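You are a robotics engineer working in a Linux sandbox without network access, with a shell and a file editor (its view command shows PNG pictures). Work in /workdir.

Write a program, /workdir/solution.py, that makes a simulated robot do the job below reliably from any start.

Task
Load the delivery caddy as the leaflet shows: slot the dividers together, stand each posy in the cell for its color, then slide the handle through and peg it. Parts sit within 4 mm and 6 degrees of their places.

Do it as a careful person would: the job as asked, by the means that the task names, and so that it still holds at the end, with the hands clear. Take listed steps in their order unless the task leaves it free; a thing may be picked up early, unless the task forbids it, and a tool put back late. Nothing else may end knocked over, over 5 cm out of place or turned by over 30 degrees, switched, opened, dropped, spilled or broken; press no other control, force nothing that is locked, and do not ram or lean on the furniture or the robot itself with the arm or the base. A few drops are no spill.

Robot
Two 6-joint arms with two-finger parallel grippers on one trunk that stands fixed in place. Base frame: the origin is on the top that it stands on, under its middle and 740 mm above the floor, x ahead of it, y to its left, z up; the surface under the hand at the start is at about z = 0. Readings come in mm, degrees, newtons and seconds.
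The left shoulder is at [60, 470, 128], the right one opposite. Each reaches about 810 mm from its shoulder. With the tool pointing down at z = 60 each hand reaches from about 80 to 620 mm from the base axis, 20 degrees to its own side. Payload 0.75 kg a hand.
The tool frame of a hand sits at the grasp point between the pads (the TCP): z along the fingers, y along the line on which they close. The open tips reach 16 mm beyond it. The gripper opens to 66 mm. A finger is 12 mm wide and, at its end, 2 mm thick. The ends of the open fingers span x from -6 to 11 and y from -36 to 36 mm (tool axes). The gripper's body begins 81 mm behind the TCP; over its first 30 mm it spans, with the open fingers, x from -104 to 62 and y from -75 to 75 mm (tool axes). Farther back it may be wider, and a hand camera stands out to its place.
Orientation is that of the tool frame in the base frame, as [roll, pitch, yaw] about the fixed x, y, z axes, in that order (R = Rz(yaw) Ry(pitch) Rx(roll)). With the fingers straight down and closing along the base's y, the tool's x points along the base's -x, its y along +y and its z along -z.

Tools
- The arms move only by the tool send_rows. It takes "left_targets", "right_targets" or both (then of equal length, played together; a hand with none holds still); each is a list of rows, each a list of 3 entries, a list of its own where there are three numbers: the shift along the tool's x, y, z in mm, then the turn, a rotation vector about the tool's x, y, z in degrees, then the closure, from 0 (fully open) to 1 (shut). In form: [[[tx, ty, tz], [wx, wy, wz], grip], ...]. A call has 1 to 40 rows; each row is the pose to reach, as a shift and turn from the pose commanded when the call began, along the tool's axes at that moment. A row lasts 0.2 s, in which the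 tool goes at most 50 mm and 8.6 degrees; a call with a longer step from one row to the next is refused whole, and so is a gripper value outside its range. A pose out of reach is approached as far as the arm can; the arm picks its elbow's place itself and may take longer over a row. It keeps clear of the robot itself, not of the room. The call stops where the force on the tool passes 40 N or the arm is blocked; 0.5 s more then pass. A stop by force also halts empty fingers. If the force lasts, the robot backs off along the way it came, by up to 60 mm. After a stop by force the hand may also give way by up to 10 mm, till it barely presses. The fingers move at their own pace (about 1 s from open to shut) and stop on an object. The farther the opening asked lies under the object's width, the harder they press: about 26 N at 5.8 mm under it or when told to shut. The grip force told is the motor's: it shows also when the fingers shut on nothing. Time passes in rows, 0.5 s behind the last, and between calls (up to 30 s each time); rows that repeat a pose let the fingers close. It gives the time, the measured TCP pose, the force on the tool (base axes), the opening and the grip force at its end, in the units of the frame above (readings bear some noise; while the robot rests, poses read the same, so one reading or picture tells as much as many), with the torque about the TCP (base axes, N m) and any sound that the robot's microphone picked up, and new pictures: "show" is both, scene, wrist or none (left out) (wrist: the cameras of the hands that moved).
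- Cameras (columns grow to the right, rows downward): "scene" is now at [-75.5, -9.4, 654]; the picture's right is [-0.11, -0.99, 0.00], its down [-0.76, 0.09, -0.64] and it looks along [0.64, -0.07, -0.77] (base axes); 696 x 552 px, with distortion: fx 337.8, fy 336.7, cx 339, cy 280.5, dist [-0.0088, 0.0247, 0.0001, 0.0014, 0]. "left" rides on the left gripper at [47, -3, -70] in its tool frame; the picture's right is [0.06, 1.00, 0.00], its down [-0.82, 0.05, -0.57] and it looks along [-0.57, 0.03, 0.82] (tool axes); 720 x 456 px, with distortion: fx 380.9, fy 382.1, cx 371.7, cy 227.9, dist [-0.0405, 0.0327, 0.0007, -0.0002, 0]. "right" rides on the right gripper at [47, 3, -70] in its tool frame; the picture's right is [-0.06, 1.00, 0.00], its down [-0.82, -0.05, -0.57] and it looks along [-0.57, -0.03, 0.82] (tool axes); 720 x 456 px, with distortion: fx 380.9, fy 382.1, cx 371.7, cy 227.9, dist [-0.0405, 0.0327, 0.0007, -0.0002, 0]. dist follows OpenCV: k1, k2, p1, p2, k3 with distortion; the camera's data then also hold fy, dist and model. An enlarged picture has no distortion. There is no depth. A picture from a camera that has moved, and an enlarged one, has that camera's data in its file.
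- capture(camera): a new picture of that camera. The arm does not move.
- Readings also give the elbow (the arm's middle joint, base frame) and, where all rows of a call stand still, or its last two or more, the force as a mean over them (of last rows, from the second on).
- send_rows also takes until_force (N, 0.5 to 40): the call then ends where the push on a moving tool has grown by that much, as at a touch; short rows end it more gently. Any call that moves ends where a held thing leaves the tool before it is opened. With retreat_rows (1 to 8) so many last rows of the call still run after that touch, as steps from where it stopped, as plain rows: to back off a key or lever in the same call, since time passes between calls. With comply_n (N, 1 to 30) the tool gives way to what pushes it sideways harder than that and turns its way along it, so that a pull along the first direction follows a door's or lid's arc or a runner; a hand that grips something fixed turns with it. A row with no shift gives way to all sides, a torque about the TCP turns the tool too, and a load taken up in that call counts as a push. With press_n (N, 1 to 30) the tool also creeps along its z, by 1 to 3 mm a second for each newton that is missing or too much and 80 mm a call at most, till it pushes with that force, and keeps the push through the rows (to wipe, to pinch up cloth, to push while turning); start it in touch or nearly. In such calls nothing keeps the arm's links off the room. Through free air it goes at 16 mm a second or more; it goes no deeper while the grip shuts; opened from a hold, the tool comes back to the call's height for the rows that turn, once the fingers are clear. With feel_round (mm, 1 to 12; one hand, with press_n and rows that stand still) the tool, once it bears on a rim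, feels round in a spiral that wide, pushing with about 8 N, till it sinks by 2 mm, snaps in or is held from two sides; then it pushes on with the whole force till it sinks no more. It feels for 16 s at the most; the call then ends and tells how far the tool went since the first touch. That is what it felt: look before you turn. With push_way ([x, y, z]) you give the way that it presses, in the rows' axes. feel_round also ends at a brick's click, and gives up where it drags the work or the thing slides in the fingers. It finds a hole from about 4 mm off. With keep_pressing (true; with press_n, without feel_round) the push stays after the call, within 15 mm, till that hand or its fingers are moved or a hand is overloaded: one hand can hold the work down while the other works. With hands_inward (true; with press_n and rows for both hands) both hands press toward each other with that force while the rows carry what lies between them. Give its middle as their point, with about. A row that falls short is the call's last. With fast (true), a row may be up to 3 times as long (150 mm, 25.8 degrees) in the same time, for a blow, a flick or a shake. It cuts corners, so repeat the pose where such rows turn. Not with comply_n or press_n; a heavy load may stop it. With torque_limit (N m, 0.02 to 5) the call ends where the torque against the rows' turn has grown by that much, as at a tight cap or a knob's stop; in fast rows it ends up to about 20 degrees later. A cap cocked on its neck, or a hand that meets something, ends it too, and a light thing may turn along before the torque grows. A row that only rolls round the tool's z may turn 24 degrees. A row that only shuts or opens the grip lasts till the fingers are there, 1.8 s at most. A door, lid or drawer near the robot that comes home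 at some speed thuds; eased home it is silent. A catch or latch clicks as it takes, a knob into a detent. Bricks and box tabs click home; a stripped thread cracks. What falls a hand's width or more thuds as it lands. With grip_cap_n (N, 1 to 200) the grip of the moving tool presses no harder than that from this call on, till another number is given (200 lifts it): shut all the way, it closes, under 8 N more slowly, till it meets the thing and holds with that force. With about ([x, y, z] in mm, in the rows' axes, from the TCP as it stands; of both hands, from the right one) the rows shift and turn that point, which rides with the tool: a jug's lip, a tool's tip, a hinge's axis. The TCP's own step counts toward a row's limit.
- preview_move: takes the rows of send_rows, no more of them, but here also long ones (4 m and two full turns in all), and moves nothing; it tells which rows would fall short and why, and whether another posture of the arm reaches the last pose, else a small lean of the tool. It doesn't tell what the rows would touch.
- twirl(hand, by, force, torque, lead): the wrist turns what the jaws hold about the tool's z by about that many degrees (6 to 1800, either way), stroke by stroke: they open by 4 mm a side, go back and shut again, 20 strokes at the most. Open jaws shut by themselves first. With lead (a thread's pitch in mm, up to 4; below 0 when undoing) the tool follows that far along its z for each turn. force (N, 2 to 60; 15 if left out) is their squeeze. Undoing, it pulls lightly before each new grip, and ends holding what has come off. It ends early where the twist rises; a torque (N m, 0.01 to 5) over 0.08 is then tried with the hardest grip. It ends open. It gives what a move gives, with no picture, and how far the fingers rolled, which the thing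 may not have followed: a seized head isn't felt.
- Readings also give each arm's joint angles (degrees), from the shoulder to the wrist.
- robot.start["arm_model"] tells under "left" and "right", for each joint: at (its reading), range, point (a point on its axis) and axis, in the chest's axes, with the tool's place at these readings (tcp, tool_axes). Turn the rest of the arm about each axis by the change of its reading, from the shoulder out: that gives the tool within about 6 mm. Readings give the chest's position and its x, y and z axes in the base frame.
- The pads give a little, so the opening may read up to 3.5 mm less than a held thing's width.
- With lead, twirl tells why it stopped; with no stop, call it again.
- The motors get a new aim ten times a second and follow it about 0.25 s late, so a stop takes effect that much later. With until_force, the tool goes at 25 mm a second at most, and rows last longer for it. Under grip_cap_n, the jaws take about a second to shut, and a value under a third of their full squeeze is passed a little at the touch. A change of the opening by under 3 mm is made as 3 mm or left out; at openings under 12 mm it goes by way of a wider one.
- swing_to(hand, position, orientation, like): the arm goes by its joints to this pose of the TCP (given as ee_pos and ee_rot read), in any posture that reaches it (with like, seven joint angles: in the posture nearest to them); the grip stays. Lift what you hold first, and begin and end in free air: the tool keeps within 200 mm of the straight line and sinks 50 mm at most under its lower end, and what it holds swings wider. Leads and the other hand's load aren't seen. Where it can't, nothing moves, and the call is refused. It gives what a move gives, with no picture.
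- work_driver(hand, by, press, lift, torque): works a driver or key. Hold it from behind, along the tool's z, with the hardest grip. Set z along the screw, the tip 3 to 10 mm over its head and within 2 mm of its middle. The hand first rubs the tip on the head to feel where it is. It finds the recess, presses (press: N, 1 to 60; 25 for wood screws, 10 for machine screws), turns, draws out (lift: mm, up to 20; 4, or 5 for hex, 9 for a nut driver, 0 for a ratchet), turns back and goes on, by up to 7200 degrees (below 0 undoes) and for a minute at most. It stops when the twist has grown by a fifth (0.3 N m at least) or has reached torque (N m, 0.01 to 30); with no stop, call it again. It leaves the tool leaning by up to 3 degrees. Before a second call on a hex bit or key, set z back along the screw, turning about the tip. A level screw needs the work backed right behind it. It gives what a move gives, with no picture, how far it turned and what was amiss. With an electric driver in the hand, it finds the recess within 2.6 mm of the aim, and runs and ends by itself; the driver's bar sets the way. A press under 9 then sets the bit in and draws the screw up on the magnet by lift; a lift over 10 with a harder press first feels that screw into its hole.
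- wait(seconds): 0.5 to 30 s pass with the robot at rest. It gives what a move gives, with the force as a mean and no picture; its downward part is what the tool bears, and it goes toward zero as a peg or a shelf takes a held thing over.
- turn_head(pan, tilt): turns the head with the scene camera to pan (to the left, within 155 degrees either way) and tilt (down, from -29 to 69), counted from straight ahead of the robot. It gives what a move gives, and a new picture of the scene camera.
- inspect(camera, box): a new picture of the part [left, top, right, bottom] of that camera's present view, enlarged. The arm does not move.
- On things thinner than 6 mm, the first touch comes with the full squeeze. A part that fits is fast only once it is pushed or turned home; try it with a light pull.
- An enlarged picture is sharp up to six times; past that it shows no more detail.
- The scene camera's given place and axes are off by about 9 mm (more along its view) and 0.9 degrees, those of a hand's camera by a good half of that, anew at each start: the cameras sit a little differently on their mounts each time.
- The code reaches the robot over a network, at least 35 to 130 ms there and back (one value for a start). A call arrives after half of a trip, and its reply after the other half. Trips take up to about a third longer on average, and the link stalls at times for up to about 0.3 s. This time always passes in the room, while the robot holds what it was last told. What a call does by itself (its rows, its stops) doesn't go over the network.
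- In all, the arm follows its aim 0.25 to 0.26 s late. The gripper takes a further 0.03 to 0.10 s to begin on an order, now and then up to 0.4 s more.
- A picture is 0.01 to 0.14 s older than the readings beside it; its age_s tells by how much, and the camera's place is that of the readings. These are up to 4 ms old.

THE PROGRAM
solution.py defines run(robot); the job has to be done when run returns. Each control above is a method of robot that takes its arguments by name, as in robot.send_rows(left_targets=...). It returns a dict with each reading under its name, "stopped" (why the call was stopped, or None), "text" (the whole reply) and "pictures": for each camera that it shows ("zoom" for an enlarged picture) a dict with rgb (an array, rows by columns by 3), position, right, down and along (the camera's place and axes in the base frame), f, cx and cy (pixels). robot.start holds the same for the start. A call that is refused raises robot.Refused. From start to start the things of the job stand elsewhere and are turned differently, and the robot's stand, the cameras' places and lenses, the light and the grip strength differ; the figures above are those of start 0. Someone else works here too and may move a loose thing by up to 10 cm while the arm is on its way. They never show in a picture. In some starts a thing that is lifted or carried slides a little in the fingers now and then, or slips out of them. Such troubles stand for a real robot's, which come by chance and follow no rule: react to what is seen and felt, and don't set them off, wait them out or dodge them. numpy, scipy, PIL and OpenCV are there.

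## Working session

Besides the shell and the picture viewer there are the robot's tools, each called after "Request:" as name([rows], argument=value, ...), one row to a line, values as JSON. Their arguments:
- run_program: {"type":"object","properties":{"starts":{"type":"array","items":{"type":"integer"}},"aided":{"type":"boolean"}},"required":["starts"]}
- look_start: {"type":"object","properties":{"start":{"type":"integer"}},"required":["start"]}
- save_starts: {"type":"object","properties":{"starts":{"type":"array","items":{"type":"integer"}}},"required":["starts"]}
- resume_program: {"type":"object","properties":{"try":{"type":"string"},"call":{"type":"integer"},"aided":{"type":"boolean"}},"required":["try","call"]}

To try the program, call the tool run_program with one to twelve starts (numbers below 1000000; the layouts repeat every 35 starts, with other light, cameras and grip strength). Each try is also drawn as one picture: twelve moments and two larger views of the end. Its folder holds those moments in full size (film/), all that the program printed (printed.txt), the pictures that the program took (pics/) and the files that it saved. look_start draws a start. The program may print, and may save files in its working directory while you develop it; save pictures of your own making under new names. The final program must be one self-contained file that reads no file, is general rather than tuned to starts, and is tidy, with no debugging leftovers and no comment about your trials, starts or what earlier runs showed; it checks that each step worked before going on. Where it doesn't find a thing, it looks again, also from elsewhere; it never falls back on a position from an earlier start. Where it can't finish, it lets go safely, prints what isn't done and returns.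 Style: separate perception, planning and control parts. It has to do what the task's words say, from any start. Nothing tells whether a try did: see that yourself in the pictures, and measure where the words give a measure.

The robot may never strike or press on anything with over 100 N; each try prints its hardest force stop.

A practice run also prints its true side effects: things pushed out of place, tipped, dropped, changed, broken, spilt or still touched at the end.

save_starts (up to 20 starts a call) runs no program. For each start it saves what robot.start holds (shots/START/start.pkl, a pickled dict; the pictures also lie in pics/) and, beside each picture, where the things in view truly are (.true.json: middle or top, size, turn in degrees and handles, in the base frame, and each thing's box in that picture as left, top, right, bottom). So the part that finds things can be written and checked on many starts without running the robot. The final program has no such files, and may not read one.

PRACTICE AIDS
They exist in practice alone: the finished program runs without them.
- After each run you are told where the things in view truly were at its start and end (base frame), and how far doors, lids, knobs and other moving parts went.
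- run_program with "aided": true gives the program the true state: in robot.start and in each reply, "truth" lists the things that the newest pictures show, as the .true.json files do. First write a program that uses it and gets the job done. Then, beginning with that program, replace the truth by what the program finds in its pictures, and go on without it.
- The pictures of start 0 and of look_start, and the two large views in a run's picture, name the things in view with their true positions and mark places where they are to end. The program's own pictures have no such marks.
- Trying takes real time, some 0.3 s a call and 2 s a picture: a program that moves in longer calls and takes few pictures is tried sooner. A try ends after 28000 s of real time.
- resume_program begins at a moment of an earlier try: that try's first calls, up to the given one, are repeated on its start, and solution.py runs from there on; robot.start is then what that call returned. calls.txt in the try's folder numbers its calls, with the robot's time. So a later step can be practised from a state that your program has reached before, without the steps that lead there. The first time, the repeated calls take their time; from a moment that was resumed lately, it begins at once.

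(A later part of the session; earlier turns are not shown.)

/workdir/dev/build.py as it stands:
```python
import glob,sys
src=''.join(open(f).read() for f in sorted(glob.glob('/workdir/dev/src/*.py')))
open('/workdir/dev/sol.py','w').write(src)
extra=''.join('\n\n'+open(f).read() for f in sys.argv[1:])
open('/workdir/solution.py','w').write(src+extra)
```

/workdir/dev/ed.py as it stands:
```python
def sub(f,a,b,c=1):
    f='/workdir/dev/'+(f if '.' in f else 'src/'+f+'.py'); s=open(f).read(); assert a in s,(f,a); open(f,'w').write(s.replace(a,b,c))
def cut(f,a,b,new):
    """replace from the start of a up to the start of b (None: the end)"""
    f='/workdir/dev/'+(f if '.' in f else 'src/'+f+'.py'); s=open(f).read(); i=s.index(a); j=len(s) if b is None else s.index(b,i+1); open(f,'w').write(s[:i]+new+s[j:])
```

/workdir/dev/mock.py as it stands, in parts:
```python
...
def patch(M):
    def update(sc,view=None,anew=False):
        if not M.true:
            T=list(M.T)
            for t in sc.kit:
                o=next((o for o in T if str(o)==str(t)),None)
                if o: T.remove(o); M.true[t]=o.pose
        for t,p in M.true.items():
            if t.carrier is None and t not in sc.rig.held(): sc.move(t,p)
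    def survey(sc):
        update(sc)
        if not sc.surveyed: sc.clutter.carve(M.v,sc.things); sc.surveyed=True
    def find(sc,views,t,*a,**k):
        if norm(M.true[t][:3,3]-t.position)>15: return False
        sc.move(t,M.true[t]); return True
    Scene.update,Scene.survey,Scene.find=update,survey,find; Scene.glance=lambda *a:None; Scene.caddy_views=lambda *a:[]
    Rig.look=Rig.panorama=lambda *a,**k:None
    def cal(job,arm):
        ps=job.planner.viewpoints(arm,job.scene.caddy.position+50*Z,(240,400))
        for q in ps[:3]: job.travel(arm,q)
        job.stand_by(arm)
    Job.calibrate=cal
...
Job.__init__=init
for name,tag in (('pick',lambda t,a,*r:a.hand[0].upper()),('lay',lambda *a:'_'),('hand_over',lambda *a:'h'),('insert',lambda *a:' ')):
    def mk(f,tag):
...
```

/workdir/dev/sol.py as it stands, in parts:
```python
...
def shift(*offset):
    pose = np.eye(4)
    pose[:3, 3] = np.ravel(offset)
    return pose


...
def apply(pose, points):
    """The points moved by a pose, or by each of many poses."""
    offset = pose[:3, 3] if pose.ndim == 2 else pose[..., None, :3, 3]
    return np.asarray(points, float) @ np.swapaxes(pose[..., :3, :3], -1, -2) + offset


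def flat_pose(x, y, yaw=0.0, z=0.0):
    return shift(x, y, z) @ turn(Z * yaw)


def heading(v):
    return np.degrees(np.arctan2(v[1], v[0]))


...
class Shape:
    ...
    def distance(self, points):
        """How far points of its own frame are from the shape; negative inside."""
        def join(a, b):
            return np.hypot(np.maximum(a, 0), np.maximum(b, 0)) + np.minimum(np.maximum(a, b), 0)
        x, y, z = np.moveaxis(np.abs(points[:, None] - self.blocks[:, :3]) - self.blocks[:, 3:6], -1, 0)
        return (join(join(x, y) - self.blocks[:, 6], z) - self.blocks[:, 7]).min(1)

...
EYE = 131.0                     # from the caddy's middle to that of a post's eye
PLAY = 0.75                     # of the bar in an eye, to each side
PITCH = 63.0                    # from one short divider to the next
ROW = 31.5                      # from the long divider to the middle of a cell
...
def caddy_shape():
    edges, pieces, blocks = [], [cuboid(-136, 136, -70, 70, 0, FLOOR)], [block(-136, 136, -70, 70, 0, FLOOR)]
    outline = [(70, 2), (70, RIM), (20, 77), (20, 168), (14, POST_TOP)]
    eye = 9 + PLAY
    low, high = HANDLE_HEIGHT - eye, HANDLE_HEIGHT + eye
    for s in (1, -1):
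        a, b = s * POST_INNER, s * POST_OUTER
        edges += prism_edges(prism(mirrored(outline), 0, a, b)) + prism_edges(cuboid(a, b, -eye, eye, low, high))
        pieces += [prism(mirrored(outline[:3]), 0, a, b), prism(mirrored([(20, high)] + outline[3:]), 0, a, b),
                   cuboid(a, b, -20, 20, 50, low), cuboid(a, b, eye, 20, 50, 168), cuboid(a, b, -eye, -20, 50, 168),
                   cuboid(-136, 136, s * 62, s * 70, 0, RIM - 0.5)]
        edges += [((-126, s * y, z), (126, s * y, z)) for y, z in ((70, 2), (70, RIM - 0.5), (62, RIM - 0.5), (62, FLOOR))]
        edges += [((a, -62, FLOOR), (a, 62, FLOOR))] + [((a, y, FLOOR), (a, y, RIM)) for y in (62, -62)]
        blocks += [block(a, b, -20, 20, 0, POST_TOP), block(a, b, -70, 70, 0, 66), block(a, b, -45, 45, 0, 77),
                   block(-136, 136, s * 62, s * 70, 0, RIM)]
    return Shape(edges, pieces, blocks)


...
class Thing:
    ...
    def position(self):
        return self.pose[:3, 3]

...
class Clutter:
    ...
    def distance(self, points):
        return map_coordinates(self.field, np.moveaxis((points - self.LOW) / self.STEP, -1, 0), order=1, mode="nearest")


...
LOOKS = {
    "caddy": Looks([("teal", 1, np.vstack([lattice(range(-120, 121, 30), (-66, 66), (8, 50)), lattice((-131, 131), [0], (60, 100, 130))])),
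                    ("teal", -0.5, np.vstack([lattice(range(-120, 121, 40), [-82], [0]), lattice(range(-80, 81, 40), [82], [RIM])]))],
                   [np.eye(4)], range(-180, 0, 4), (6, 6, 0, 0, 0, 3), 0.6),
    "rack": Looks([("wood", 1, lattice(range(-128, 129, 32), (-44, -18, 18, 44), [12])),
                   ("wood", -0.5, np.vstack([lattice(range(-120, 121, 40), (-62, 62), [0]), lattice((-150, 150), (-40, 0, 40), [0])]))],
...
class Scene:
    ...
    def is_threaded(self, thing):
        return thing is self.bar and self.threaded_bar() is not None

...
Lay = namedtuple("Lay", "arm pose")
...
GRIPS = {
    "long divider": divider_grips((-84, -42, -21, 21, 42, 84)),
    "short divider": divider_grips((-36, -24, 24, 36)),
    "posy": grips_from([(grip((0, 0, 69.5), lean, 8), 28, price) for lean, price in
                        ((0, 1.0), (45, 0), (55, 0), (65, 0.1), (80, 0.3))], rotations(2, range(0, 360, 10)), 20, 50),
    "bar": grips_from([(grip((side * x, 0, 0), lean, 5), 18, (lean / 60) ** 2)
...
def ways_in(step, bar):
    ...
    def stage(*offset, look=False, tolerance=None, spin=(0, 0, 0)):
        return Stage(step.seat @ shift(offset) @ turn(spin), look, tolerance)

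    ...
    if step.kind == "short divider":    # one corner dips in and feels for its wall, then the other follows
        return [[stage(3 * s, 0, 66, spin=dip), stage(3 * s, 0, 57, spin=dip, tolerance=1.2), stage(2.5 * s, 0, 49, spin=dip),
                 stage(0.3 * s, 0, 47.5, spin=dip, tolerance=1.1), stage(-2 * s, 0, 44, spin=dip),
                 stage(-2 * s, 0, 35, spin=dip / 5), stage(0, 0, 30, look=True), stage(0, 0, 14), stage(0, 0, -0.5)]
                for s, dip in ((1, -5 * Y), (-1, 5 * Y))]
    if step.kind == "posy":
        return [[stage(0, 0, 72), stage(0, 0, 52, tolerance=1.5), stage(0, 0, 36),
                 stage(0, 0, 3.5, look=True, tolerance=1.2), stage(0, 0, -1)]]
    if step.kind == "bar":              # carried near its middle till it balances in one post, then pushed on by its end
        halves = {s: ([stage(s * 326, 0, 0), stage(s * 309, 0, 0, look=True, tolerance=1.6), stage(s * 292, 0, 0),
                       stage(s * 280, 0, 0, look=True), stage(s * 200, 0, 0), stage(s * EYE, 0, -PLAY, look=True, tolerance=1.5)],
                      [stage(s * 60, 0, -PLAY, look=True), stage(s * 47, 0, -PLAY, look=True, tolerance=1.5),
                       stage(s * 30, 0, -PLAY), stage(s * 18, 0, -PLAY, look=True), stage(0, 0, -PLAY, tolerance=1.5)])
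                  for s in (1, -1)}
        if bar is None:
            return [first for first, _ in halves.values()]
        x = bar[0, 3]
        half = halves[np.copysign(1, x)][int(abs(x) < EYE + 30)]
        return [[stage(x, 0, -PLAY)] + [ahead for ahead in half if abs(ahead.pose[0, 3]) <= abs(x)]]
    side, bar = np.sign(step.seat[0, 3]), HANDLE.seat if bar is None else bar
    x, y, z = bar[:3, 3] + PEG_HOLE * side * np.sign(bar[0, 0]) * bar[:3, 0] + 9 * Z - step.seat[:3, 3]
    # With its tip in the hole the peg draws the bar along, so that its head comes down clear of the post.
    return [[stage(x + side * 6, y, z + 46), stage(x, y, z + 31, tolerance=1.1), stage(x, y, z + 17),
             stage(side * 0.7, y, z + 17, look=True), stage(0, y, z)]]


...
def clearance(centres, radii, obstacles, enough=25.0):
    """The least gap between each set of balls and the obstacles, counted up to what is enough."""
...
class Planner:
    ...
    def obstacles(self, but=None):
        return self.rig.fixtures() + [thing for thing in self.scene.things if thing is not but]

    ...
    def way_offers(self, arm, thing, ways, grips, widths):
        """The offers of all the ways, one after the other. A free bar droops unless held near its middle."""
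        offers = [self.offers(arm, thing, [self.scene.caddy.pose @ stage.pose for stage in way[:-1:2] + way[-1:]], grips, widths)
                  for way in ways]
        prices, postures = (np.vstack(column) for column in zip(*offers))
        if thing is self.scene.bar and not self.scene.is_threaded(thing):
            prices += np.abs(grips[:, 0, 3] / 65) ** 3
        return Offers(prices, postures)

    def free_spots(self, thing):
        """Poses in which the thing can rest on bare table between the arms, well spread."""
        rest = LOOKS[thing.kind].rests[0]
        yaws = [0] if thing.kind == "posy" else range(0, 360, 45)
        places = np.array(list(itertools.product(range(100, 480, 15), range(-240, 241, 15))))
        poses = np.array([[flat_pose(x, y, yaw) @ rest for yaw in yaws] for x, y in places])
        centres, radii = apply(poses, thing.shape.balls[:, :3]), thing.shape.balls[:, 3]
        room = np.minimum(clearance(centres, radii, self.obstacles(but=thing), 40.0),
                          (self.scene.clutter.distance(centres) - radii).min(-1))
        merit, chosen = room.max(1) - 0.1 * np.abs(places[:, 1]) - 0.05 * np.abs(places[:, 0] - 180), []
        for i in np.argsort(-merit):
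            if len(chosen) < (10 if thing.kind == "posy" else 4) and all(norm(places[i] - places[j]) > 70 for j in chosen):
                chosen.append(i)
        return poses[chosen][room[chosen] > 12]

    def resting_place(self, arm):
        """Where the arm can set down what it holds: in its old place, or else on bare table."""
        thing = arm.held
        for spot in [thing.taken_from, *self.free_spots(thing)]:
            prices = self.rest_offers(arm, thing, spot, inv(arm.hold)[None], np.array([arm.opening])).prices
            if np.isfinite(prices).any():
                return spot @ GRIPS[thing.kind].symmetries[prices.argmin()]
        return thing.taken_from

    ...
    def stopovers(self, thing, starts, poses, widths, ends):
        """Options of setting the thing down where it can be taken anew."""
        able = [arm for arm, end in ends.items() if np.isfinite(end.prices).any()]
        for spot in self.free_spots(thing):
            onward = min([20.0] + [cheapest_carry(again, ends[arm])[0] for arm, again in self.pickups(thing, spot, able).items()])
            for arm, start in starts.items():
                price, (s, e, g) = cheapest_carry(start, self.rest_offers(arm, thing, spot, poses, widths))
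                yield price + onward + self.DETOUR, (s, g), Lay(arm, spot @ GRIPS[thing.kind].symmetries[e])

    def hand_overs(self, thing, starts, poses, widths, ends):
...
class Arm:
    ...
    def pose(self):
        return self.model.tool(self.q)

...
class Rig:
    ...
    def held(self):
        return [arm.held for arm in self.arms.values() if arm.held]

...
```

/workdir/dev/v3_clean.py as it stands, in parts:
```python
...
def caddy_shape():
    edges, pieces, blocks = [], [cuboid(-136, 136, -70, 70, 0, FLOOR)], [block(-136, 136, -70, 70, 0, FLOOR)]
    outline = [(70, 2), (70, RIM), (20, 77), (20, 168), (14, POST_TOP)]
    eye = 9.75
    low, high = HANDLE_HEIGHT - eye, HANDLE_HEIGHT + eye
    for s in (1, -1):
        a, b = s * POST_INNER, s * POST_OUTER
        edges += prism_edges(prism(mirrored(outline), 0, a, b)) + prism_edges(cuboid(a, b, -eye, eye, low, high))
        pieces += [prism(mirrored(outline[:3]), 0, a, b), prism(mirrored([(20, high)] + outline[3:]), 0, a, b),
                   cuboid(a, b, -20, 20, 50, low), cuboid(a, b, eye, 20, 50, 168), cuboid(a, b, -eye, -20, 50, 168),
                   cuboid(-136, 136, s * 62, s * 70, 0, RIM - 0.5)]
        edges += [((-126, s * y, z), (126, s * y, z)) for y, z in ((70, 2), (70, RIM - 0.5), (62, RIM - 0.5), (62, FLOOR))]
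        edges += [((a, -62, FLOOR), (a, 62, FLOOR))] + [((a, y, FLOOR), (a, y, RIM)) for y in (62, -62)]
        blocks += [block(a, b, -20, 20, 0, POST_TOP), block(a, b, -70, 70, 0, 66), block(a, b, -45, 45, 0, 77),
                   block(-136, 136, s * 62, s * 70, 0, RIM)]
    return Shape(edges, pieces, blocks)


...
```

```bash
cd /workdir/dev; python3 build.py dbg.py; (OMP_NUM_THREADS=1 timeout 560 python3 mock.py 0 $(seq 0 2 34) > m1.txt 2>&1 &  OMP_NUM_THREADS=1 timeout 560 python3 mock.py 0 $(seq 1 2 33) > m2.txt 2>&1; wait); cat m1.txt m2.txt | cut -c1-200
```

```text
0 L <Setback: the long divider is not made out in the fingers.> <Setback: the long divider is not made out in the fingers.> <Setback: the long divider is not made out in the fingers.>_L <Setback: the 
2 L <Setback: the long divider is not made out in the fingers.> <Setback: the long divider is not made out in the fingers.> <Setback: the long divider is not made out in the fingers.>_L <Setback: the 
4 L <Setback: the long divider is not made out in the fingers.> <Setback: the long divider is not made out in the fingers.> <Setback: the long divider is not made out in the fingers.>_L <Setback: the 
6 L <Setback: the long divider is not made out in the fingers.> <Setback: the long divider is not made out in the fingers.> <Setback: the long divider is not made out in the fingers.>_L <Setback: the 
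8 L <Setback: the long divider is not made out in the fingers.> <Setback: the long divider is not made out in the fingers.> <Setback: the long divider is not made out in the fingers.>_L <Setback: the 
10 L <Setback: the long divider is not made out in the fingers.> <Setback: the long divider is not made out in the fingers.> <Setback: the long divider is not made out in the fingers.>_L <Setback: the
12 L <Setback: the long divider is not made out in the fingers.> <Setback: the long divider is not made out in the fingers.> <Setback: the long divider is not made out in the fingers.>_L <Setback: the
14 L <Setback: the long divider is not made out in the fingers.> <Setback: the long divider is not made out in the fingers.> <Setback: the long divider is not made out in the fingers.>_L <Setback: the
16 L <Setback: the long divider is not made out in the fingers.> <Setback: the long divider is not made out in the fingers.> <Setback: the long divider is not made out in the fingers.>_L <Setback: the
18 L <Setback: the long divider is not made out in the fingers.> <Setback: the long divider is not made out in the fingers.> <Setback: the long divider is not made out in the fingers.>_L <Setback: the
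20 L <Setback: the long divider is not made out in the fingers.> <Setback: the long divider is not made out in the fingers.> <Setback: the long divider is not made out in the fingers.>_L <Setback: the
22 L <Setback: the long divider is not made out in the fingers.> <Setback: the long divider is not made out in the fingers.> <Setback: the long divider is not made out in the fingers.>_L <Setback: the
24 L <Setback: the long divider is not made out in the fingers.> <Setback: the long divider is not made out in the fingers.> <Setback: the long divider is not made out in the fingers.>_L <Setback: the
26 L <Setback: the long divider is not made out in the fingers.> <Setback: the long divider is not made out in the fingers.> <Setback: the long divider is not made out in the fingers.>_L <Setback: the
28 L <Setback: the long divider is not made out in the fingers.> <Setback: the long divider is not made out in the fingers.> <Setback: the long divider is not made out in the fingers.>_L <Setback: the
30 L <Setback: the long divider is not made out in the fingers.> <Setback: the long divider is not made out in the fingers.> <Setback: the long divider is not made out in the fingers.>_L <Setback: the
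32 L <Setback: the long divider is not made out in the fingers.> <Setback: the long divider is not made out in the fingers.> <Setback: the long divider is not made out in the fingers.>_L <Setback: the
34 L <Setback: the long divider is not made out in the fingers.> <Setback: the long divider is not made out in the fingers.> <Setback: the long divider is not made out in the fingers.>_L <Setback: the
1 L <Setback: the long divider is not made out in the fingers.> <Setback: the long divider is not made out in the fingers.> <Setback: the long divider is not made out in the fingers.>_L <Setback: the 
3 L <Setback: the long divider is not made out in the fingers.> <Setback: the long divider is not made out in the fingers.> <Setback: the long divider is not made out in the fingers.>_L <Setback: the 
5 L <Setback: the long divider is not made out in the fingers.> <Setback: the long divider is not made out in the fingers.> <Setback: the long divider is not made out in the fingers.>_L <Setback: the 
7 L <Setback: the long divider is not made out in the fingers.> <Setback: the long divider is not made out in the fingers.> <Setback: the long divider is not made out in the fingers.>_L <Setback: the 
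9 L <Setback: the long divider is not made out in the fingers.> <Setback: the long divider is not made out in the fingers.> <Setback: the long divider is not made out in the fingers.>_L <Setback: the 
11 L <Setback: the long divider is not made out in the fingers.> <Setback: the long divider is not made out in the fingers.> <Setback: the long divider is not made out in the fingers.>_L <Setback: the
13 L <Setback: the long divider is not made out in the fingers.> <Setback: the long divider is not made out in the fingers.> <Setback: the long divider is not made out in the fingers.>_L <Setback: the
15 L <Setback: the long divider is not made out in the fingers.> <Setback: the long divider is not made out in the fingers.> <Setback: the long divider is not made out in the fingers.>_L <Setback: the
17 L <Setback: the long divider is not made out in the fingers.> <Setback: the long divider is not made out in the fingers.> <Setback: the long divider is not made out in the fingers.>_L <Setback: the
19 L <Setback: the long divider is not made out in the fingers.> <Setback: the long divider is not made out in the fingers.> <Setback: the long divider is not made out in the fingers.>_L <Setback: the
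21 L <Setback: the long divider is not made out in the fingers.> <Setback: the long divider is not made out in the fingers.> <Setback: the long divider is not made out in the fingers.>_L <Setback: the
23 L <Setback: the long divider is not made out in the fingers.> <Setback: the long divider is not made out in the fingers.> <Setback: the long divider is not made out in the fingers.>_L <Setback: the
25 L <Setback: the long divider is not made out in the fingers.> <Setback: the long divider is not made out in the fingers.> <Setback: the long divider is not made out in the fingers.>_L <Setback: the
27 L <Setback: the long divider is not made out in the fingers.> <Setback: the long divider is not made out in the fingers.> <Setback: the long divider is not made out in the fingers.>_L <Setback: the
29 L <Setback: the long divider is not made out in the fingers.> <Setback: the long divider is not made out in the fingers.> <Setback: the long divider is not made out in the fingers.>_L <Setback: the
31 L <Setback: the long divider is not made out in the fingers.> <Setback: the long divider is not made out in the fingers.> <Setback: the long divider is not made out in the fingers.>_L <Setback: the
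33 L <Setback: the long divider is not made out in the fingers.> <Setback: the long divider is not made out in the fingers.> <Setback: the long divider is not made out in the fingers.>_L <Setback: the
```

```bash
cd /workdir/dev; python3 - <<'E'
from ed import *
sub('mock.py',"Scene.caddy_views=lambda *a:[]","Scene.caddy_views=lambda *a:[0]")
sub('mock.py',"lambda t,a,*r:a.hand[0].upper()","lambda t,a,*r:a.hand[0].upper()+(f'{abs(r[0][0,3]):.0f}' if t.kind=='bar' else '')")
E
(OMP_NUM_THREADS=1 timeout 570 python3 mock.py 0 $(seq 0 2 34) > m1.txt 2>&1 &  OMP_NUM_THREADS=1 timeout 570 python3 mock.py 0 $(seq 1 2 33) > m2.txt 2>&1; wait); cat m1.txt m2.txt | awk '{printf "%s:", $1; for(i=14;i<=NF-2;i++) printf " %s", $i; printf "\n"}' | cut -c1-110 | head -40 | paste -sd'|'
```

```text
0: (4s)R153_L32 L65 L L_R <The caddy is loaded.>|2: L_L38 L68 L L_R <The caddy is loaded.>|4: (3s)R32 R35 L L_R <The caddy is loaded.>|6: L38 L35 L R <The caddy is loaded.>|8: (2s)L_L32 L35 L R <The caddy is loaded.>|10: R153_R32 R35 L L_R <The caddy is loaded.>|12: (2s)L35 L40 L L_R <The caddy is loaded.>|14: (3s)R35 L92 L L_R <The caddy is loaded.>|16: R32 R35 L L_R <The caddy is loaded.>|18: L_L153_R35 L65 L R <The caddy is loaded.>|20: R32 L95 L R_R <The caddy is loaded.>|22: (4s)L_R156_R32 R35 L L_R <The caddy is loaded.>|24: (3s)L32 L40 L R <The caddy is loaded.>|26: (3s)R32 R35 L L_R <The caddy is loaded.>|28: (3s)R150_R32 (2s)R35 L R <The caddy is loaded.>|30: L32 L35 L L_R <The caddy is loaded.>|32: (3s)L62 R65 L L_R <The caddy is loaded.>|1: (2s)R32 R158 L R <The caddy is loaded.>|3: (4s)L_L_R32 L65 L R <The caddy is loaded.>|5: R38 L62 L L_R <The caddy is loaded.>|7: L150_R32 R35 L R <The caddy is loaded.>|9: (2s)L_R150_R32 R35 L L_R <The caddy is loaded.>|11: (3s)R38 L62 L L_R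 <The caddy is loaded.>|13: (2s)L32 L40 L L_R <The caddy is loaded.>|15: (3s)L32 L65 L L_R <The caddy is loaded.>|17: (4s)R32 R35 L L_R <The caddy is loaded.>|19: (2s)R32 L65 L L_R <The caddy is loaded.>|21: (4s)L153_R32 R35 L L_R <The caddy is loaded.>|23: (4s)L32 L38 L R <The caddy is loaded.>|25: (4s)R150_R32 L65 L R <The caddy is loaded.>|27: (4s)L_L95 L35 L R <The caddy is loaded.>|29: (2s)L32 L38 L R <The caddy is loaded.>|31: R38 R35 L L_R <The caddy is loaded.>|33: L38 L68 L L_R <The caddy is loaded.>
```

```bash
cd /workdir/dev; cat > _e.py <<'E'
from ed import *
sub('b_kit',"PLAY = 0.75                     # of the bar in an eye, to each side\n","")
sub('b_kit',"    eye = 9 + PLAY\n","    eye = 9.75\n")
cut('g_plan','    if step.kind == "bar": ','    side, bar = np.sign','''    if step.kind == "bar":              # slid in till it balances in one post, then taken anew beyond that post and drawn on
        halves = {s: ([stage(s * 326, 0, 0), stage(s * 309, 0, 0, look=True, tolerance=1.6), stage(s * 292, 0, 0),
                       stage(s * 280, 0, 0, look=True), stage(s * 200, 0, 0), stage(s * EYE, 0, 0, look=True, tolerance=1.5)],
                      [stage(s * 60, 0, 0), stage(s * 47, 0, 0, look=True, tolerance=1.6), stage(s * 30, 0, 0),
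                       stage(s * 18, 0, 0, look=True), stage(0, 0, 0, tolerance=1.5)]) for s in (1, -1)}
        if bar is None:
            return [first for first, _ in halves.values()]
        x = bar[0, 3]
        half = halves[np.copysign(1, x)][int(abs(x) < EYE + 20)]
        return [[stage(x, 0, 0)] + [ahead for ahead in half if abs(ahead.pose[0, 3]) <= abs(x)]]
''')
sub('g_plan',"A free bar droops unless held near its middle.","The bar droops unless held near its middle.")
sub('g_plan',"        if thing is self.scene.bar and not self.scene.is_threaded(thing):\n","        if thing is self.scene.bar:\n")
sub('mock.py',"('lay',lambda *a:'_')","('lay',lambda a,p:'_'+(f'[{norm(apply(p,a.held.shape.corners)-apply(a.held.taken_from,a.held.shape.corners),axis=1).max():.0f}mm]' if a.held.kind=='bar' else ''))")
E
python3 _e.py; python3 build.py dbg.py; (OMP_NUM_THREADS=1 timeout 570 python3 mock.py 0 0 10 18 22 28 > m1.txt 2>&1 &  OMP_NUM_THREADS=1 timeout 570 python3 mock.py 0 1 7 9 21 25 27 > m2.txt 2>&1; wait); cat m1.txt m2.txt | awk '{printf "%s:", $1; for(i=14;i<=NF-2;i++) printf " %s", $i; printf "\n"}' | sed 's/<The caddy is loaded.>/ok/' | cut -c1-110 | paste -sd'|'
```

```text
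0: (4s)R153_[91mm]L32 L32 L L_R ok|10: R153_[47mm]R32 R35 L L_R ok|18: L_L153_[152mm]R35 R35 L R ok|22: (3s)L_R156_[283mm]R32 R35 L L_R ok|28: (2s)R150_[108mm]R32 (2s)R35 L R ok|1: (3s)R32 L38 L R ok|7: L150_[190mm]R32 R35 L R ok|9: (2s)L_R150_[121mm]R32 R35 L L_R ok|21: (4s)L153_[154mm]R32 R35 L L_R ok|25: (4s)R150_[142mm]R32 R35 L R ok|27: (4s)L_L95 L35 L R ok
```

```bash
cd /workdir/dev; cat > _e.py <<'E'
from ed import *
cut('g_plan','    def free_spots(self, thing):','    def resting_place','''    def room(self, thing, poses):
        """How far the thing would be from everything else in each of the poses."""
        centres, radii = apply(poses, thing.shape.balls[:, :3]), thing.shape.balls[:, 3]
        return np.minimum(clearance(centres, radii, self.obstacles(but=thing), 40.0),
                          (self.scene.clutter.distance(centres) - radii).min(-1))

    def free_spots(self, thing):
        """Poses in which the thing can rest on bare table: well spread between the arms, and for
        the bar also just beside where it is."""
        rest = LOOKS[thing.kind].rests[0]
        yaws = [0] if thing.kind == "posy" else range(0, 360, 45)
        places = np.array(list(itertools.product(range(100, 480, 15), range(-240, 241, 15))))
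        poses = np.array([[flat_pose(x, y, yaw) @ rest for yaw in yaws] for x, y in places])
        merit, chosen = self.room(thing, poses).max(1) - 0.1 * np.abs(places[:, 1]) - 0.05 * np.abs(places[:, 0] - 180), []
        for i in np.argsort(-merit):
            if len(chosen) < (10 if thing.kind == "posy" else 4) and all(norm(places[i] - places[j]) > 70 for j in chosen):
                chosen.append(i)
        below = flat_pose(*thing.position[:2], heading(thing.pose[:, 0]))
        beside = [below @ shift(side * y * Y) @ rest for y in (30, 45, 60) for side in (1, -1) if thing.kind == "bar"]
        spots = np.array(beside + list(np.vstack(poses[chosen])))
        return spots[self.room(thing, spots) > 12]

''')
sub('g_plan','''                yield price + onward + self.DETOUR, (s, g), Lay(arm, spot @ GRIPS[thing.kind].symmetries[e])
''','''                pose = spot @ GRIPS[thing.kind].symmetries[e]
                if thing.kind == "bar":     # held by its end, it should not go far
                    price += norm(apply(pose, thing.shape.corners) - thing.corners, axis=1).max() / 80
                yield price + onward + self.DETOUR, (s, g), Lay(arm, pose)
''')
sub('g_plan',"        if thing is self.scene.bar:\n            prices +=",'        if thing.kind == "bar":\n            prices +=')
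E
python3 _e.py; python3 build.py dbg.py; (OMP_NUM_THREADS=1 timeout 570 python3 mock.py 0 0 10 18 22 28 > m1.txt 2>&1 &  OMP_NUM_THREADS=1 timeout 570 python3 mock.py 0 1 7 9 21 25 27 > m2.txt 2>&1; wait); cat m1.txt m2.txt | awk '{printf "%s:", $1; for(i=14;i<=NF-2;i++) printf " %s", $i; printf "\n"}' | sed 's/<The caddy is loaded.>/ok/' | cut -c1-110 | paste -sd'|'; python3 build.py dbg.py trace.py
```

```text
0: (4s)L150_[45mm]R32 R35 L L_R ok|10: R158_[30mm]R32 R35 L L_R ok|18: L_L153_[152mm]R35 R35 L R ok|22: (5s)L_L150_[30mm]L32 (2s)L35 L L_R ok|28: (3s)R150_[30mm]L32 (2s)L35 L R ok|1: (2s)R32 L38 L R ok|7: L150_[45mm]R32 R35 L R ok|9: (3s)L_R98 R35 L L_R ok|21: (6s)L153_[113mm]L32 L35 L L_R ok|25: (5s)R68 R35 L R ok|27: (5s)L_L95 L35 L R ok
```

Request:
run_program(starts=[2030,2023,2012,2013,2025,2016], aided=true)

```text
start 2030: the program ran to its end; ended at 1028 s after 792 calls; force stops 0; side effects: none; picture: runs/039_start2030/film.png
truly, at the start (base frame, mm): delivery caddy middle [317.0, 45.0, 87.0], turned -90.0 degrees; long divider middle [400.0, 331.0, 28.0], turned 0.0 degrees; short divider middle [325.0, 295.0, 28.0], turned 0.0 degrees; short divider middle [475.0, 295.0, 28.0], turned 0.0 degrees; short divider middle [400.0, 259.0, 28.0], turned 0.0 degrees; table posy middle [411.0, -278.0, 62.0], turned -80.0 degrees; table posy middle [241.0, -205.0, 62.0], turned 4.0 degrees; table posy middle [553.0, -358.0, 62.0], turned -85.0 degrees; table posy middle [103.0, -316.0, 62.0], turned -115.0 degrees; table posy middle [132.0, -151.0, 62.0], turned 69.0 degrees; table posy middle [310.0, -325.0, 62.0], turned 14.0 degrees; table posy middle [358.0, -179.0, 62.0], turned -118.0 degrees; table posy middle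 [223.0, -335.0, 62.0], turned -60.0 degrees; handle bar middle [200.0, 26.0, 9.0], turned -88.0 degrees; handle peg middle [263.0, 382.0, 8.0], turned 175.0 degrees; handle peg middle [457.0, 159.0, 8.0], turned 30.0 degrees
truly, at the end (base frame, mm): delivery caddy middle [326.0, -87.0, 87.0], turned -93.0 degrees; long divider middle [326.0, -87.0, 32.0], turned -93.0 degrees; short divider middle [322.0, -150.0, 32.0], turned -3.0 degrees; short divider middle [330.0, -23.0, 32.0], turned -3.0 degrees; short divider middle [327.0, -87.0, 32.0], turned -3.0 degrees; table posy middle [302.0, 9.0, 72.0], turned -21.0 degrees; table posy middle [356.0, -119.0, 72.0], turned 51.0 degrees; table posy middle [353.0, -183.0, 72.0], turned -87.0 degrees; table posy middle [290.0, -179.0, 72.0], turned -138.0 degrees; table posy middle [363.0, 6.0, 72.0], turned 117.0 degrees; table posy middle [360.0, -57.0, 72.0], turned 32.0 degrees; table posy middle [297.0, -53.0, 72.0], turned -89.0 degrees; table posy middle [293.0, -116.0, 72.0], turned -22.0 degrees; handle bar middle [326.0, -88.0, 151.0], turned -93.0 degrees; handle peg middle [334.0, 57.0, 157.0], turned -7.0 degrees; handle peg middle [319.0, -233.0, 157.0], turned 162.0 degrees
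6 setbacks; The caddy is loaded. done 792 378 1590 (0.91, 711)

start 2023: the program ran to its end; ended at 948 s after 752 calls; force stops 0; side effects: none; picture: runs/039_start2023/film.png
truly, at the start (base frame, mm): delivery caddy middle [336.0, -19.0, 87.0], turned -89.0 degrees; long divider middle [400.0, 281.0, 28.0], turned 0.0 degrees; short divider middle [325.0, 245.0, 28.0], turned 0.0 degrees; short divider middle [475.0, 245.0, 28.0], turned 0.0 degrees; short divider middle [400.0, 209.0, 28.0], turned 0.0 degrees; table posy middle [406.0, -217.0, 62.0], turned -79.0 degrees; table posy middle [425.0, -367.0, 62.0], turned 167.0 degrees; table posy middle [570.0, -350.0, 62.0], turned -157.0 degrees; table posy middle [138.0, -138.0, 62.0], turned -53.0 degrees; table posy middle [334.0, -369.0, 62.0], turned 77.0 degrees; table posy middle [485.0, -260.0, 62.0], turned -90.0 degrees; table posy middle [463.0, -35.0, 62.0], turned -102.0 degrees; table posy middle [133.0, -291.0, 62.0], turned -84.0 degrees; handle bar middle [223.0, -70.0, 9.0], turned 95.0 degrees; handle peg middle [170.0, 150.0, 8.0], turned 47.0 degrees; handle peg middle [456.0, 341.0, 8.0], turned 45.0 degrees
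truly, at the end (base frame, mm): delivery caddy middle [345.0, -98.0, 87.0], turned -91.0 degrees; long divider middle [345.0, -98.0, 32.0], turned -91.0 degrees; short divider middle [344.0, -162.0, 32.0], turned -1.0 degrees; short divider middle [346.0, -34.0, 32.0], turned -1.0 degrees; short divider middle [345.0, -98.0, 32.0], turned -1.0 degrees; table posy middle [376.0, -67.0, 72.0], turned -70.0 degrees; table posy middle [376.0, -129.0, 72.0], turned 156.0 degrees; table posy middle [375.0, -192.0, 72.0], turned 110.0 degrees; table posy middle [376.0, -3.0, 72.0], turned -60.0 degrees; table posy middle [311.0, -192.0, 72.0], turned 76.0 degrees; table posy middle [315.0, -3.0, 72.0], turned -27.0 degrees; table posy middle [316.0, -65.0, 72.0], turned 7.0 degrees; table posy middle [314.0, -127.0, 72.0], turned -65.0 degrees; handle bar middle [344.0, -98.0, 151.0], turned 89.0 degrees; handle peg middle [346.0, 47.0, 157.0], turned 20.0 degrees; handle peg middle [342.0, -242.0, 157.0], turned -131.0 degrees
4 setbacks; The caddy is loaded. done 752 330 1462 (0.92, 791)

start 2012: the program ran to its end; ended at 963 s after 715 calls; force stops 0; side effects: none; picture: runs/039_start2012/film.png
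truly, at the start (base frame, mm): delivery caddy middle [319.0, 1.0, 87.0], turned -87.0 degrees; long divider middle [350.0, 281.0, 28.0], turned 0.0 degrees; short divider middle [275.0, 245.0, 28.0], turned 0.0 degrees; short divider middle [425.0, 245.0, 28.0], turned 0.0 degrees; short divider middle [350.0, 209.0, 28.0], turned 0.0 degrees; table posy middle [227.0, -358.0, 62.0], turned -71.0 degrees; table posy middle [116.0, -9.0, 62.0], turned -96.0 degrees; table posy middle [405.0, -337.0, 62.0], turned 89.0 degrees; table posy middle [242.0, -186.0, 62.0], turned -176.0 degrees; table posy middle [115.0, -243.0, 62.0], turned 175.0 degrees; table posy middle [347.0, -204.0, 62.0], turned -51.0 degrees; table posy middle [131.0, -331.0, 62.0], turned -91.0 degrees; table posy middle [579.0, -295.0, 62.0], turned 42.0 degrees; handle bar middle [182.0, -33.0, 9.0], turned -88.0 degrees; handle peg middle [100.0, 310.0, 8.0], turned 168.0 degrees; handle peg middle [227.0, 332.0, 8.0], turned 6.0 degrees
truly, at the end (base frame, mm): delivery caddy middle [325.0, 82.0, 87.0], turned -85.0 degrees; long divider middle [325.0, 82.0, 32.0], turned -86.0 degrees; short divider middle [330.0, 18.0, 32.0], turned 4.0 degrees; short divider middle [326.0, 82.0, 32.0], turned 5.0 degrees; short divider middle [320.0, 146.0, 32.0], turned 4.0 degrees; table posy middle [286.0, 174.0, 72.0], turned -125.0 degrees; table posy middle [358.0, 54.0, 72.0], turned -110.0 degrees; table posy middle [363.0, -10.0, 72.0], turned 65.0 degrees; table posy middle [350.0, 178.0, 72.0], turned -171.0 degrees; table posy middle [301.0, -15.0, 72.0], turned 131.0 degrees; table posy middle [353.0, 116.0, 72.0], turned -36.0 degrees; table posy middle [293.0, 112.0, 72.0], turned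 135.0 degrees; table posy middle [295.0, 48.0, 72.0], turned 48.0 degrees; handle bar middle [326.0, 81.0, 151.0], turned -85.0 degrees; handle peg middle [337.0, -64.0, 157.0], turned -130.0 degrees; handle peg middle [314.0, 225.0, 157.0], turned -41.0 degrees
4 setbacks; The caddy is loaded. done 715 331 1428 (0.9, 768)

start 2013: the program ran to its end; ended at 951 s after 710 calls; force stops 0; side effects: none; picture: runs/039_start2013/film.png
truly, at the start (base frame, mm): delivery caddy middle [338.0, 60.0, 87.0], turned -89.0 degrees; long divider middle [400.0, 381.0, 28.0], turned 0.0 degrees; short divider middle [325.0, 345.0, 28.0], turned 0.0 degrees; short divider middle [475.0, 345.0, 28.0], turned 0.0 degrees; short divider middle [400.0, 309.0, 28.0], turned 0.0 degrees; table posy middle [268.0, -223.0, 62.0], turned -84.0 degrees; table posy middle [635.0, -230.0, 62.0], turned 167.0 degrees; table posy middle [107.0, -247.0, 62.0], turned -162.0 degrees; table posy middle [160.0, 145.0, 62.0], turned 33.0 degrees; table posy middle [303.0, -306.0, 62.0], turned -68.0 degrees; table posy middle [419.0, -225.0, 62.0], turned 56.0 degrees; table posy middle [525.0, -182.0, 62.0], turned 169.0 degrees; table posy middle [457.0, 5.0, 62.0], turned -5.0 degrees; handle bar middle [231.0, 77.0, 9.0], turned -90.0 degrees; handle peg middle [290.0, 268.0, 8.0], turned 128.0 degrees; handle peg middle [406.0, 443.0, 8.0], turned -51.0 degrees
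truly, at the end (base frame, mm): delivery caddy middle [360.0, -112.0, 87.0], turned -93.0 degrees; long divider middle [360.0, -112.0, 32.0], turned -93.0 degrees; short divider middle [363.0, -48.0, 32.0], turned -3.0 degrees; short divider middle [360.0, -112.0, 32.0], turned -3.0 degrees; short divider middle [357.0, -175.0, 32.0], turned -3.0 degrees; table posy middle [394.0, -82.0, 72.0], turned -46.0 degrees; table posy middle [330.0, -79.0, 72.0], turned -165.0 degrees; table posy middle [388.0, -209.0, 72.0], turned -144.0 degrees; table posy middle [394.0, -19.0, 72.0], turned -6.0 degrees; table posy middle [324.0, -205.0, 72.0], turned -50.0 degrees; table posy middle [333.0, -16.0, 72.0], turned 117.0 degrees; table posy middle [389.0, -145.0, 72.0], turned -142.0 degrees; table posy middle [328.0, -141.0, 72.0], turned -97.0 degrees; handle bar middle [365.0, 59.0, 146.0], turned -89.0 degrees; handle peg middle [171.0, -18.0, 8.0], turned 134.0 degrees; handle peg middle [406.0, 443.0, 8.0], turned -51.0 degrees
7 setbacks; Not done: the handle, the left peg, the right peg done 710 330 1490 (0.91, 435)

start 2025: the program ran to its end; ended at 934 s after 699 calls; force stops 0; side effects: none; picture: runs/039_start2025/film.png
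truly, at the start (base frame, mm): delivery caddy middle [376.0, 69.0, 87.0], turned -71.0 degrees; long divider middle [400.0, 331.0, 28.0], turned 0.0 degrees; short divider middle [325.0, 295.0, 28.0], turned 0.0 degrees; short divider middle [475.0, 295.0, 28.0], turned 0.0 degrees; short divider middle [400.0, 259.0, 28.0], turned 0.0 degrees; table posy middle [143.0, -330.0, 62.0], turned -123.0 degrees; table posy middle [160.0, -101.0, 62.0], turned 96.0 degrees; table posy middle [246.0, -356.0, 62.0], turned 88.0 degrees; table posy middle [210.0, -191.0, 62.0], turned 155.0 degrees; table posy middle [424.0, -201.0, 62.0], turned 60.0 degrees; table posy middle [551.0, -270.0, 62.0], turned 152.0 degrees; table posy middle [409.0, -285.0, 62.0], turned -67.0 degrees; table posy middle [310.0, -164.0, 62.0], turned 158.0 degrees; handle bar middle [228.0, 34.0, 9.0], turned -87.0 degrees; handle peg middle [186.0, 194.0, 8.0], turned 119.0 degrees; handle peg middle [479.0, 393.0, 8.0], turned -46.0 degrees
truly, at the end (base frame, mm): delivery caddy middle [446.0, -111.0, 87.0], turned -73.0 degrees; long divider middle [445.0, -111.0, 32.0], turned -74.0 degrees; short divider middle [464.0, -173.0, 32.0], turned 16.0 degrees; short divider middle [446.0, -112.0, 32.0], turned 17.0 degrees; short divider middle [428.0, -50.0, 32.0], turned 17.0 degrees; table posy middle [467.0, -72.0, 72.0], turned -47.0 degrees; table posy middle [484.0, -131.0, 72.0], turned 101.0 degrees; table posy middle [426.0, -149.0, 72.0], turned 153.0 degrees; table posy middle [449.0, -12.0, 72.0], turned 110.0 degrees; table posy middle [442.0, -211.0, 72.0], turned 38.0 degrees; table posy middle [389.0, -30.0, 72.0], turned -121.0 degrees; table posy middle [407.0, -91.0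, 72.0], turned -21.0 degrees; table posy middle [503.0, -193.0, 72.0], turned 164.0 degrees; handle bar middle [394.0, 56.0, 146.0], turned -72.0 degrees; handle peg middle [184.0, 198.0, 8.0], turned 120.0 degrees; handle peg middle [479.0, 393.0, 8.0], turned -46.0 degrees
7 setbacks; Not done: the handle, the left peg, the right peg done 699 328 1487 (0.88, 476)

start 2016: the program ran to its end; ended at 940 s after 716 calls; force stops 0; side effects: none; picture: runs/039_start2016/film.png
truly, at the start (base frame, mm): delivery caddy middle [322.0, 14.0, 87.0], turned -91.0 degrees; long divider middle [400.0, 331.0, 28.0], turned 0.0 degrees; short divider middle [325.0, 295.0, 28.0], turned 0.0 degrees; short divider middle [475.0, 295.0, 28.0], turned 0.0 degrees; short divider middle [400.0, 259.0, 28.0], turned 0.0 degrees; table posy middle [421.0, -189.0, 62.0], turned 8.0 degrees; table posy middle [329.0, -233.0, 62.0], turned 18.0 degrees; table posy middle [574.0, -241.0, 62.0], turned 61.0 degrees; table posy middle [84.0, -118.0, 62.0], turned 48.0 degrees; table posy middle [452.0, 56.0, 62.0], turned 35.0 degrees; table posy middle [294.0, -334.0, 62.0], turned 56.0 degrees; table posy middle [224.0, -200.0, 62.0], turned 162.0 degrees; table posy middle [616.0, -338.0, 62.0], turned 81.0 degrees; handle bar middle [219.0, 36.0, 9.0], turned -89.0 degrees; handle peg middle [401.0, 399.0, 8.0], turned -15.0 degrees; handle peg middle [168.0, 20.0, 8.0], turned 1.0 degrees
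truly, at the end (base frame, mm): delivery caddy middle [330.0, -68.0, 87.0], turned -93.0 degrees; long divider middle [330.0, -68.0, 32.0], turned -93.0 degrees; short divider middle [327.0, -132.0, 32.0], turned -3.0 degrees; short divider middle [333.0, -5.0, 32.0], turned -3.0 degrees; short divider middle [330.0, -69.0, 32.0], turned -3.0 degrees; table posy middle [303.0, 28.0, 72.0], turned -23.0 degrees; table posy middle [301.0, -34.0, 72.0], turned 55.0 degrees; table posy middle [297.0, -98.0, 72.0], turned 68.0 degrees; table posy middle [294.0, -161.0, 72.0], turned 85.0 degrees; table posy middle [365.0, 24.0, 72.0], turned 62.0 degrees; table posy middle [363.0, -39.0, 72.0], turned 73.0 degrees; table posy middle [360.0, -101.0, 72.0], turned 158.0 degrees; table posy middle [356.0, -162.0, 72.0], turned 36.0 degrees; handle bar middle [330.0, -70.0, 151.0], turned -93.0 degrees; handle peg middle [324.0, -215.0, 157.0], turned -136.0 degrees; handle peg middle [337.0, 75.0, 157.0], turned -3.0 degrees
4 setbacks; The caddy is loaded. done 716 330 1374 (0.92, 785)
```

```bash
cd /workdir; cp dev/v3_clean.py solution.py; for s in 2030 2012; do echo "## $s"; sed -n '/== the handle/,$p' runs/039_start$s/out.txt | cut -c1-135 | head -26; done; for s in 2023 2013 2025 2016; do echo "## $s"; sed -n '/== the handle/,$p' runs/039_start$s/out.txt | grep -E "Setback|stage" | awk '/Setback/{print n" stages then "$0; exit} {n++}'; done
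```

```text
## 2030
== the handle t 590.5 real 819 call 428
  plan bar [190.  32.   9.] 3.6 Pick right lean 15 at -153 (6.7s) call 428
   find bar q0.96 n660 d [ 0.1 -0.  -0.1 -0.1  0.  -0. ]  o 70
   find bar q0.98 n286 d [ 0.  -0.5 -0.2 -0.1 -0.  -0. ]  o 71
   grip 603.8 right [ 197.  -122.1   19.8] F [0.6, -1.1, 7.6] o 17.6 21.1  
  plan bar [188.  31.  40.] 3.8 Lay right  (2.2s) call 436
   find bar q0.87 n786 d [-0.9 -0.7  0.2 -0.1  6.7  0.1]  o 72
  plan bar [158.  29.   9.] 0.2 Pick left lean 0 at 32 (0.2s) call 444
   find bar q0.96 n486 d [-2.1  0.5 -0.2 -0.   0.   0.7]  o 73
   find bar q0.94 n175 d [0.  0.3 0.4 0.  0.  0. ]  o 74
   grip 628.7 left [153.4  62.1  19.2] F [0.5, -0.9, 8.4] o 17.4 21.9  
  plan bar [155.  29.  44.] 0.2 Insert left  (0.0s) call 453
   find bar q0.95 n497 d [-0.1 -0.2  0.4 -0.2 -0.2 -0.1]  o 75
   find bar q0.96 n490 d [ 0.  -0.1 -0.2 -0.2 -0.   0. ]  o 76
   stage [ 1.  -0.1  0.1 -0.3  0.1 -0.1] F [-4.5, 1.1, -1.2] o 17.4
   stage [-0.7  0.1  0.2 -0.2 -0.  -0.1] F [-4.2, 1.8, -2.3] o 17.4
   find bar q0.95 n484 d [-0.3  0.   0.1  0.   0.1 -0. ]  o 77
   stage [-0.3  0.2  0.  -0.1 -0.1  0. ] F [-3.3, 1.0, -2.7] o 17.4
   stage [ 1.6 -0.  -0.2 -0.2 -0.  -0.3] F [-3.7, 2.4, -3.1] o 17.4
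   find bar q0.94 n609 d [-0.2 -0.3 -0.2  0.2  0.   0. ]  o 78
   stage [-0.9  0.   0.4 -0.1 -0.1 -0.2] F [-1.3, 1.4, -2.4] o 17.4
   find bar q0.91 n810 d [-0.  -0.2 -1.1 -0.1  0.1  0. ]  o 79
  plan bar [304. 182. 151.] 0.3 Pick left lean 0 at 32 (0.1s) call 479
   find bar q0.92 n518 d [ 0.2  0.1 -0.1 -0.   0.  -0. ]  o 80
   find bar q0.87 n150 d [0.  0.1 0.2 0.  0.  0. ]  o 81
   grip 661.1 left [304.4 214.7 160.4] F [-0.8, 0.4, 2.0] o 17.4 20.7  
## 2012
== the handle t 599.7 real 789 call 425
  plan bar [200. -27.   9.] 0.2 Pick right lean 0 at -32 (0.5s) call 425
   find bar q0.96 n484 d [ 0.1 -0.   0.1  0.  -0.1  0. ]  o 70
   find bar q0.98 n182 d [-0. -0. -0. -0. -0.  0.]  o 71
   grip 611.4 right [201.5 -60.9  19.4] F [0.5, 1.3, 9.2] o 17.4 21.2  
  plan bar [201. -27.  44.] 0.2 Insert right  (0.0s) call 433
   find bar q0.97 n378 d [-0.2  0.8  0.6  0.5 -0.2  0. ]  o 72
   find bar q0.97 n368 d [-0.1 -0.4 -0.1  0.  -0.  -0.1]  o 73
   stage [ 0.3 -1.1  1.  -0.   0.  -0.2] F [-3.8, -1.2, -2.5] o 17.4
   stage [-0.5  0.  -0.3  0.   0.1  0.1] F [-3.2, -2.3, -1.4] o 17.4
   find bar q0.99 n362 d [ 0.4 -0.   0.2  0.2 -0.   0. ]  o 74
   stage [-0.8 -0.6 -0.3 -0.2  0.1  0.2] F [-2.5, -2.0, -2.2] o 17.4
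   stage [-0.5 -1.  -0.1  0.1  0.4  0. ] F [-3.2, -3.1, -3.8] o 17.4
   find bar q0.93 n442 d [ 0.   0.1  0.  -0.2 -0.  -0.1]  o 75
   stage [-0.9 -0.7 -0.5  0.   0.3 -0. ] F [-2.7, -3.7, -2.6] o 17.4
   find bar q0.93 n601 d [ 0.7  0.  -0.4 -0.4 -0.3 -0. ]  o 76
  plan bar [ 344. -124.  151.] 0.3 Pick right lean 15 at -35 (0.1s) call 458
   find bar q0.94 n517 d [ 0.2  0.  -0.2 -0.  -0.  -0. ]  o 77
   find bar q0.92 n156 d [ 0.  -0.2  0.2 -0.  -0.   0. ]  o 78
   grip 646.0 right [ 345.5 -159.8  161.6] F [1.4, -0.3, 5.7] o 17.4 20.5  
  plan bar [ 344. -124.  151.] 0.2 Insert right  (0.0s) call 466
   find bar q0.94 n485 d [-0.4  0.8  0.3  0.2 -0.3  0.2]  o 79
   WIGGLE bar 2.0 lag 10.1 call 471
   WIGGLE bar 3.5 lag 8.7 call 472
Setback: the bar does not go in.
   RECOVER False call 474
## 2023
5 stages then Setback: the bar does not go in.
## 2013
5 stages then Setback: the bar does not go in.
## 2025
 stages then Setback: the bar slipped out of the left hand.
## 2016
5 stages then Setback: the bar does not go in.
```

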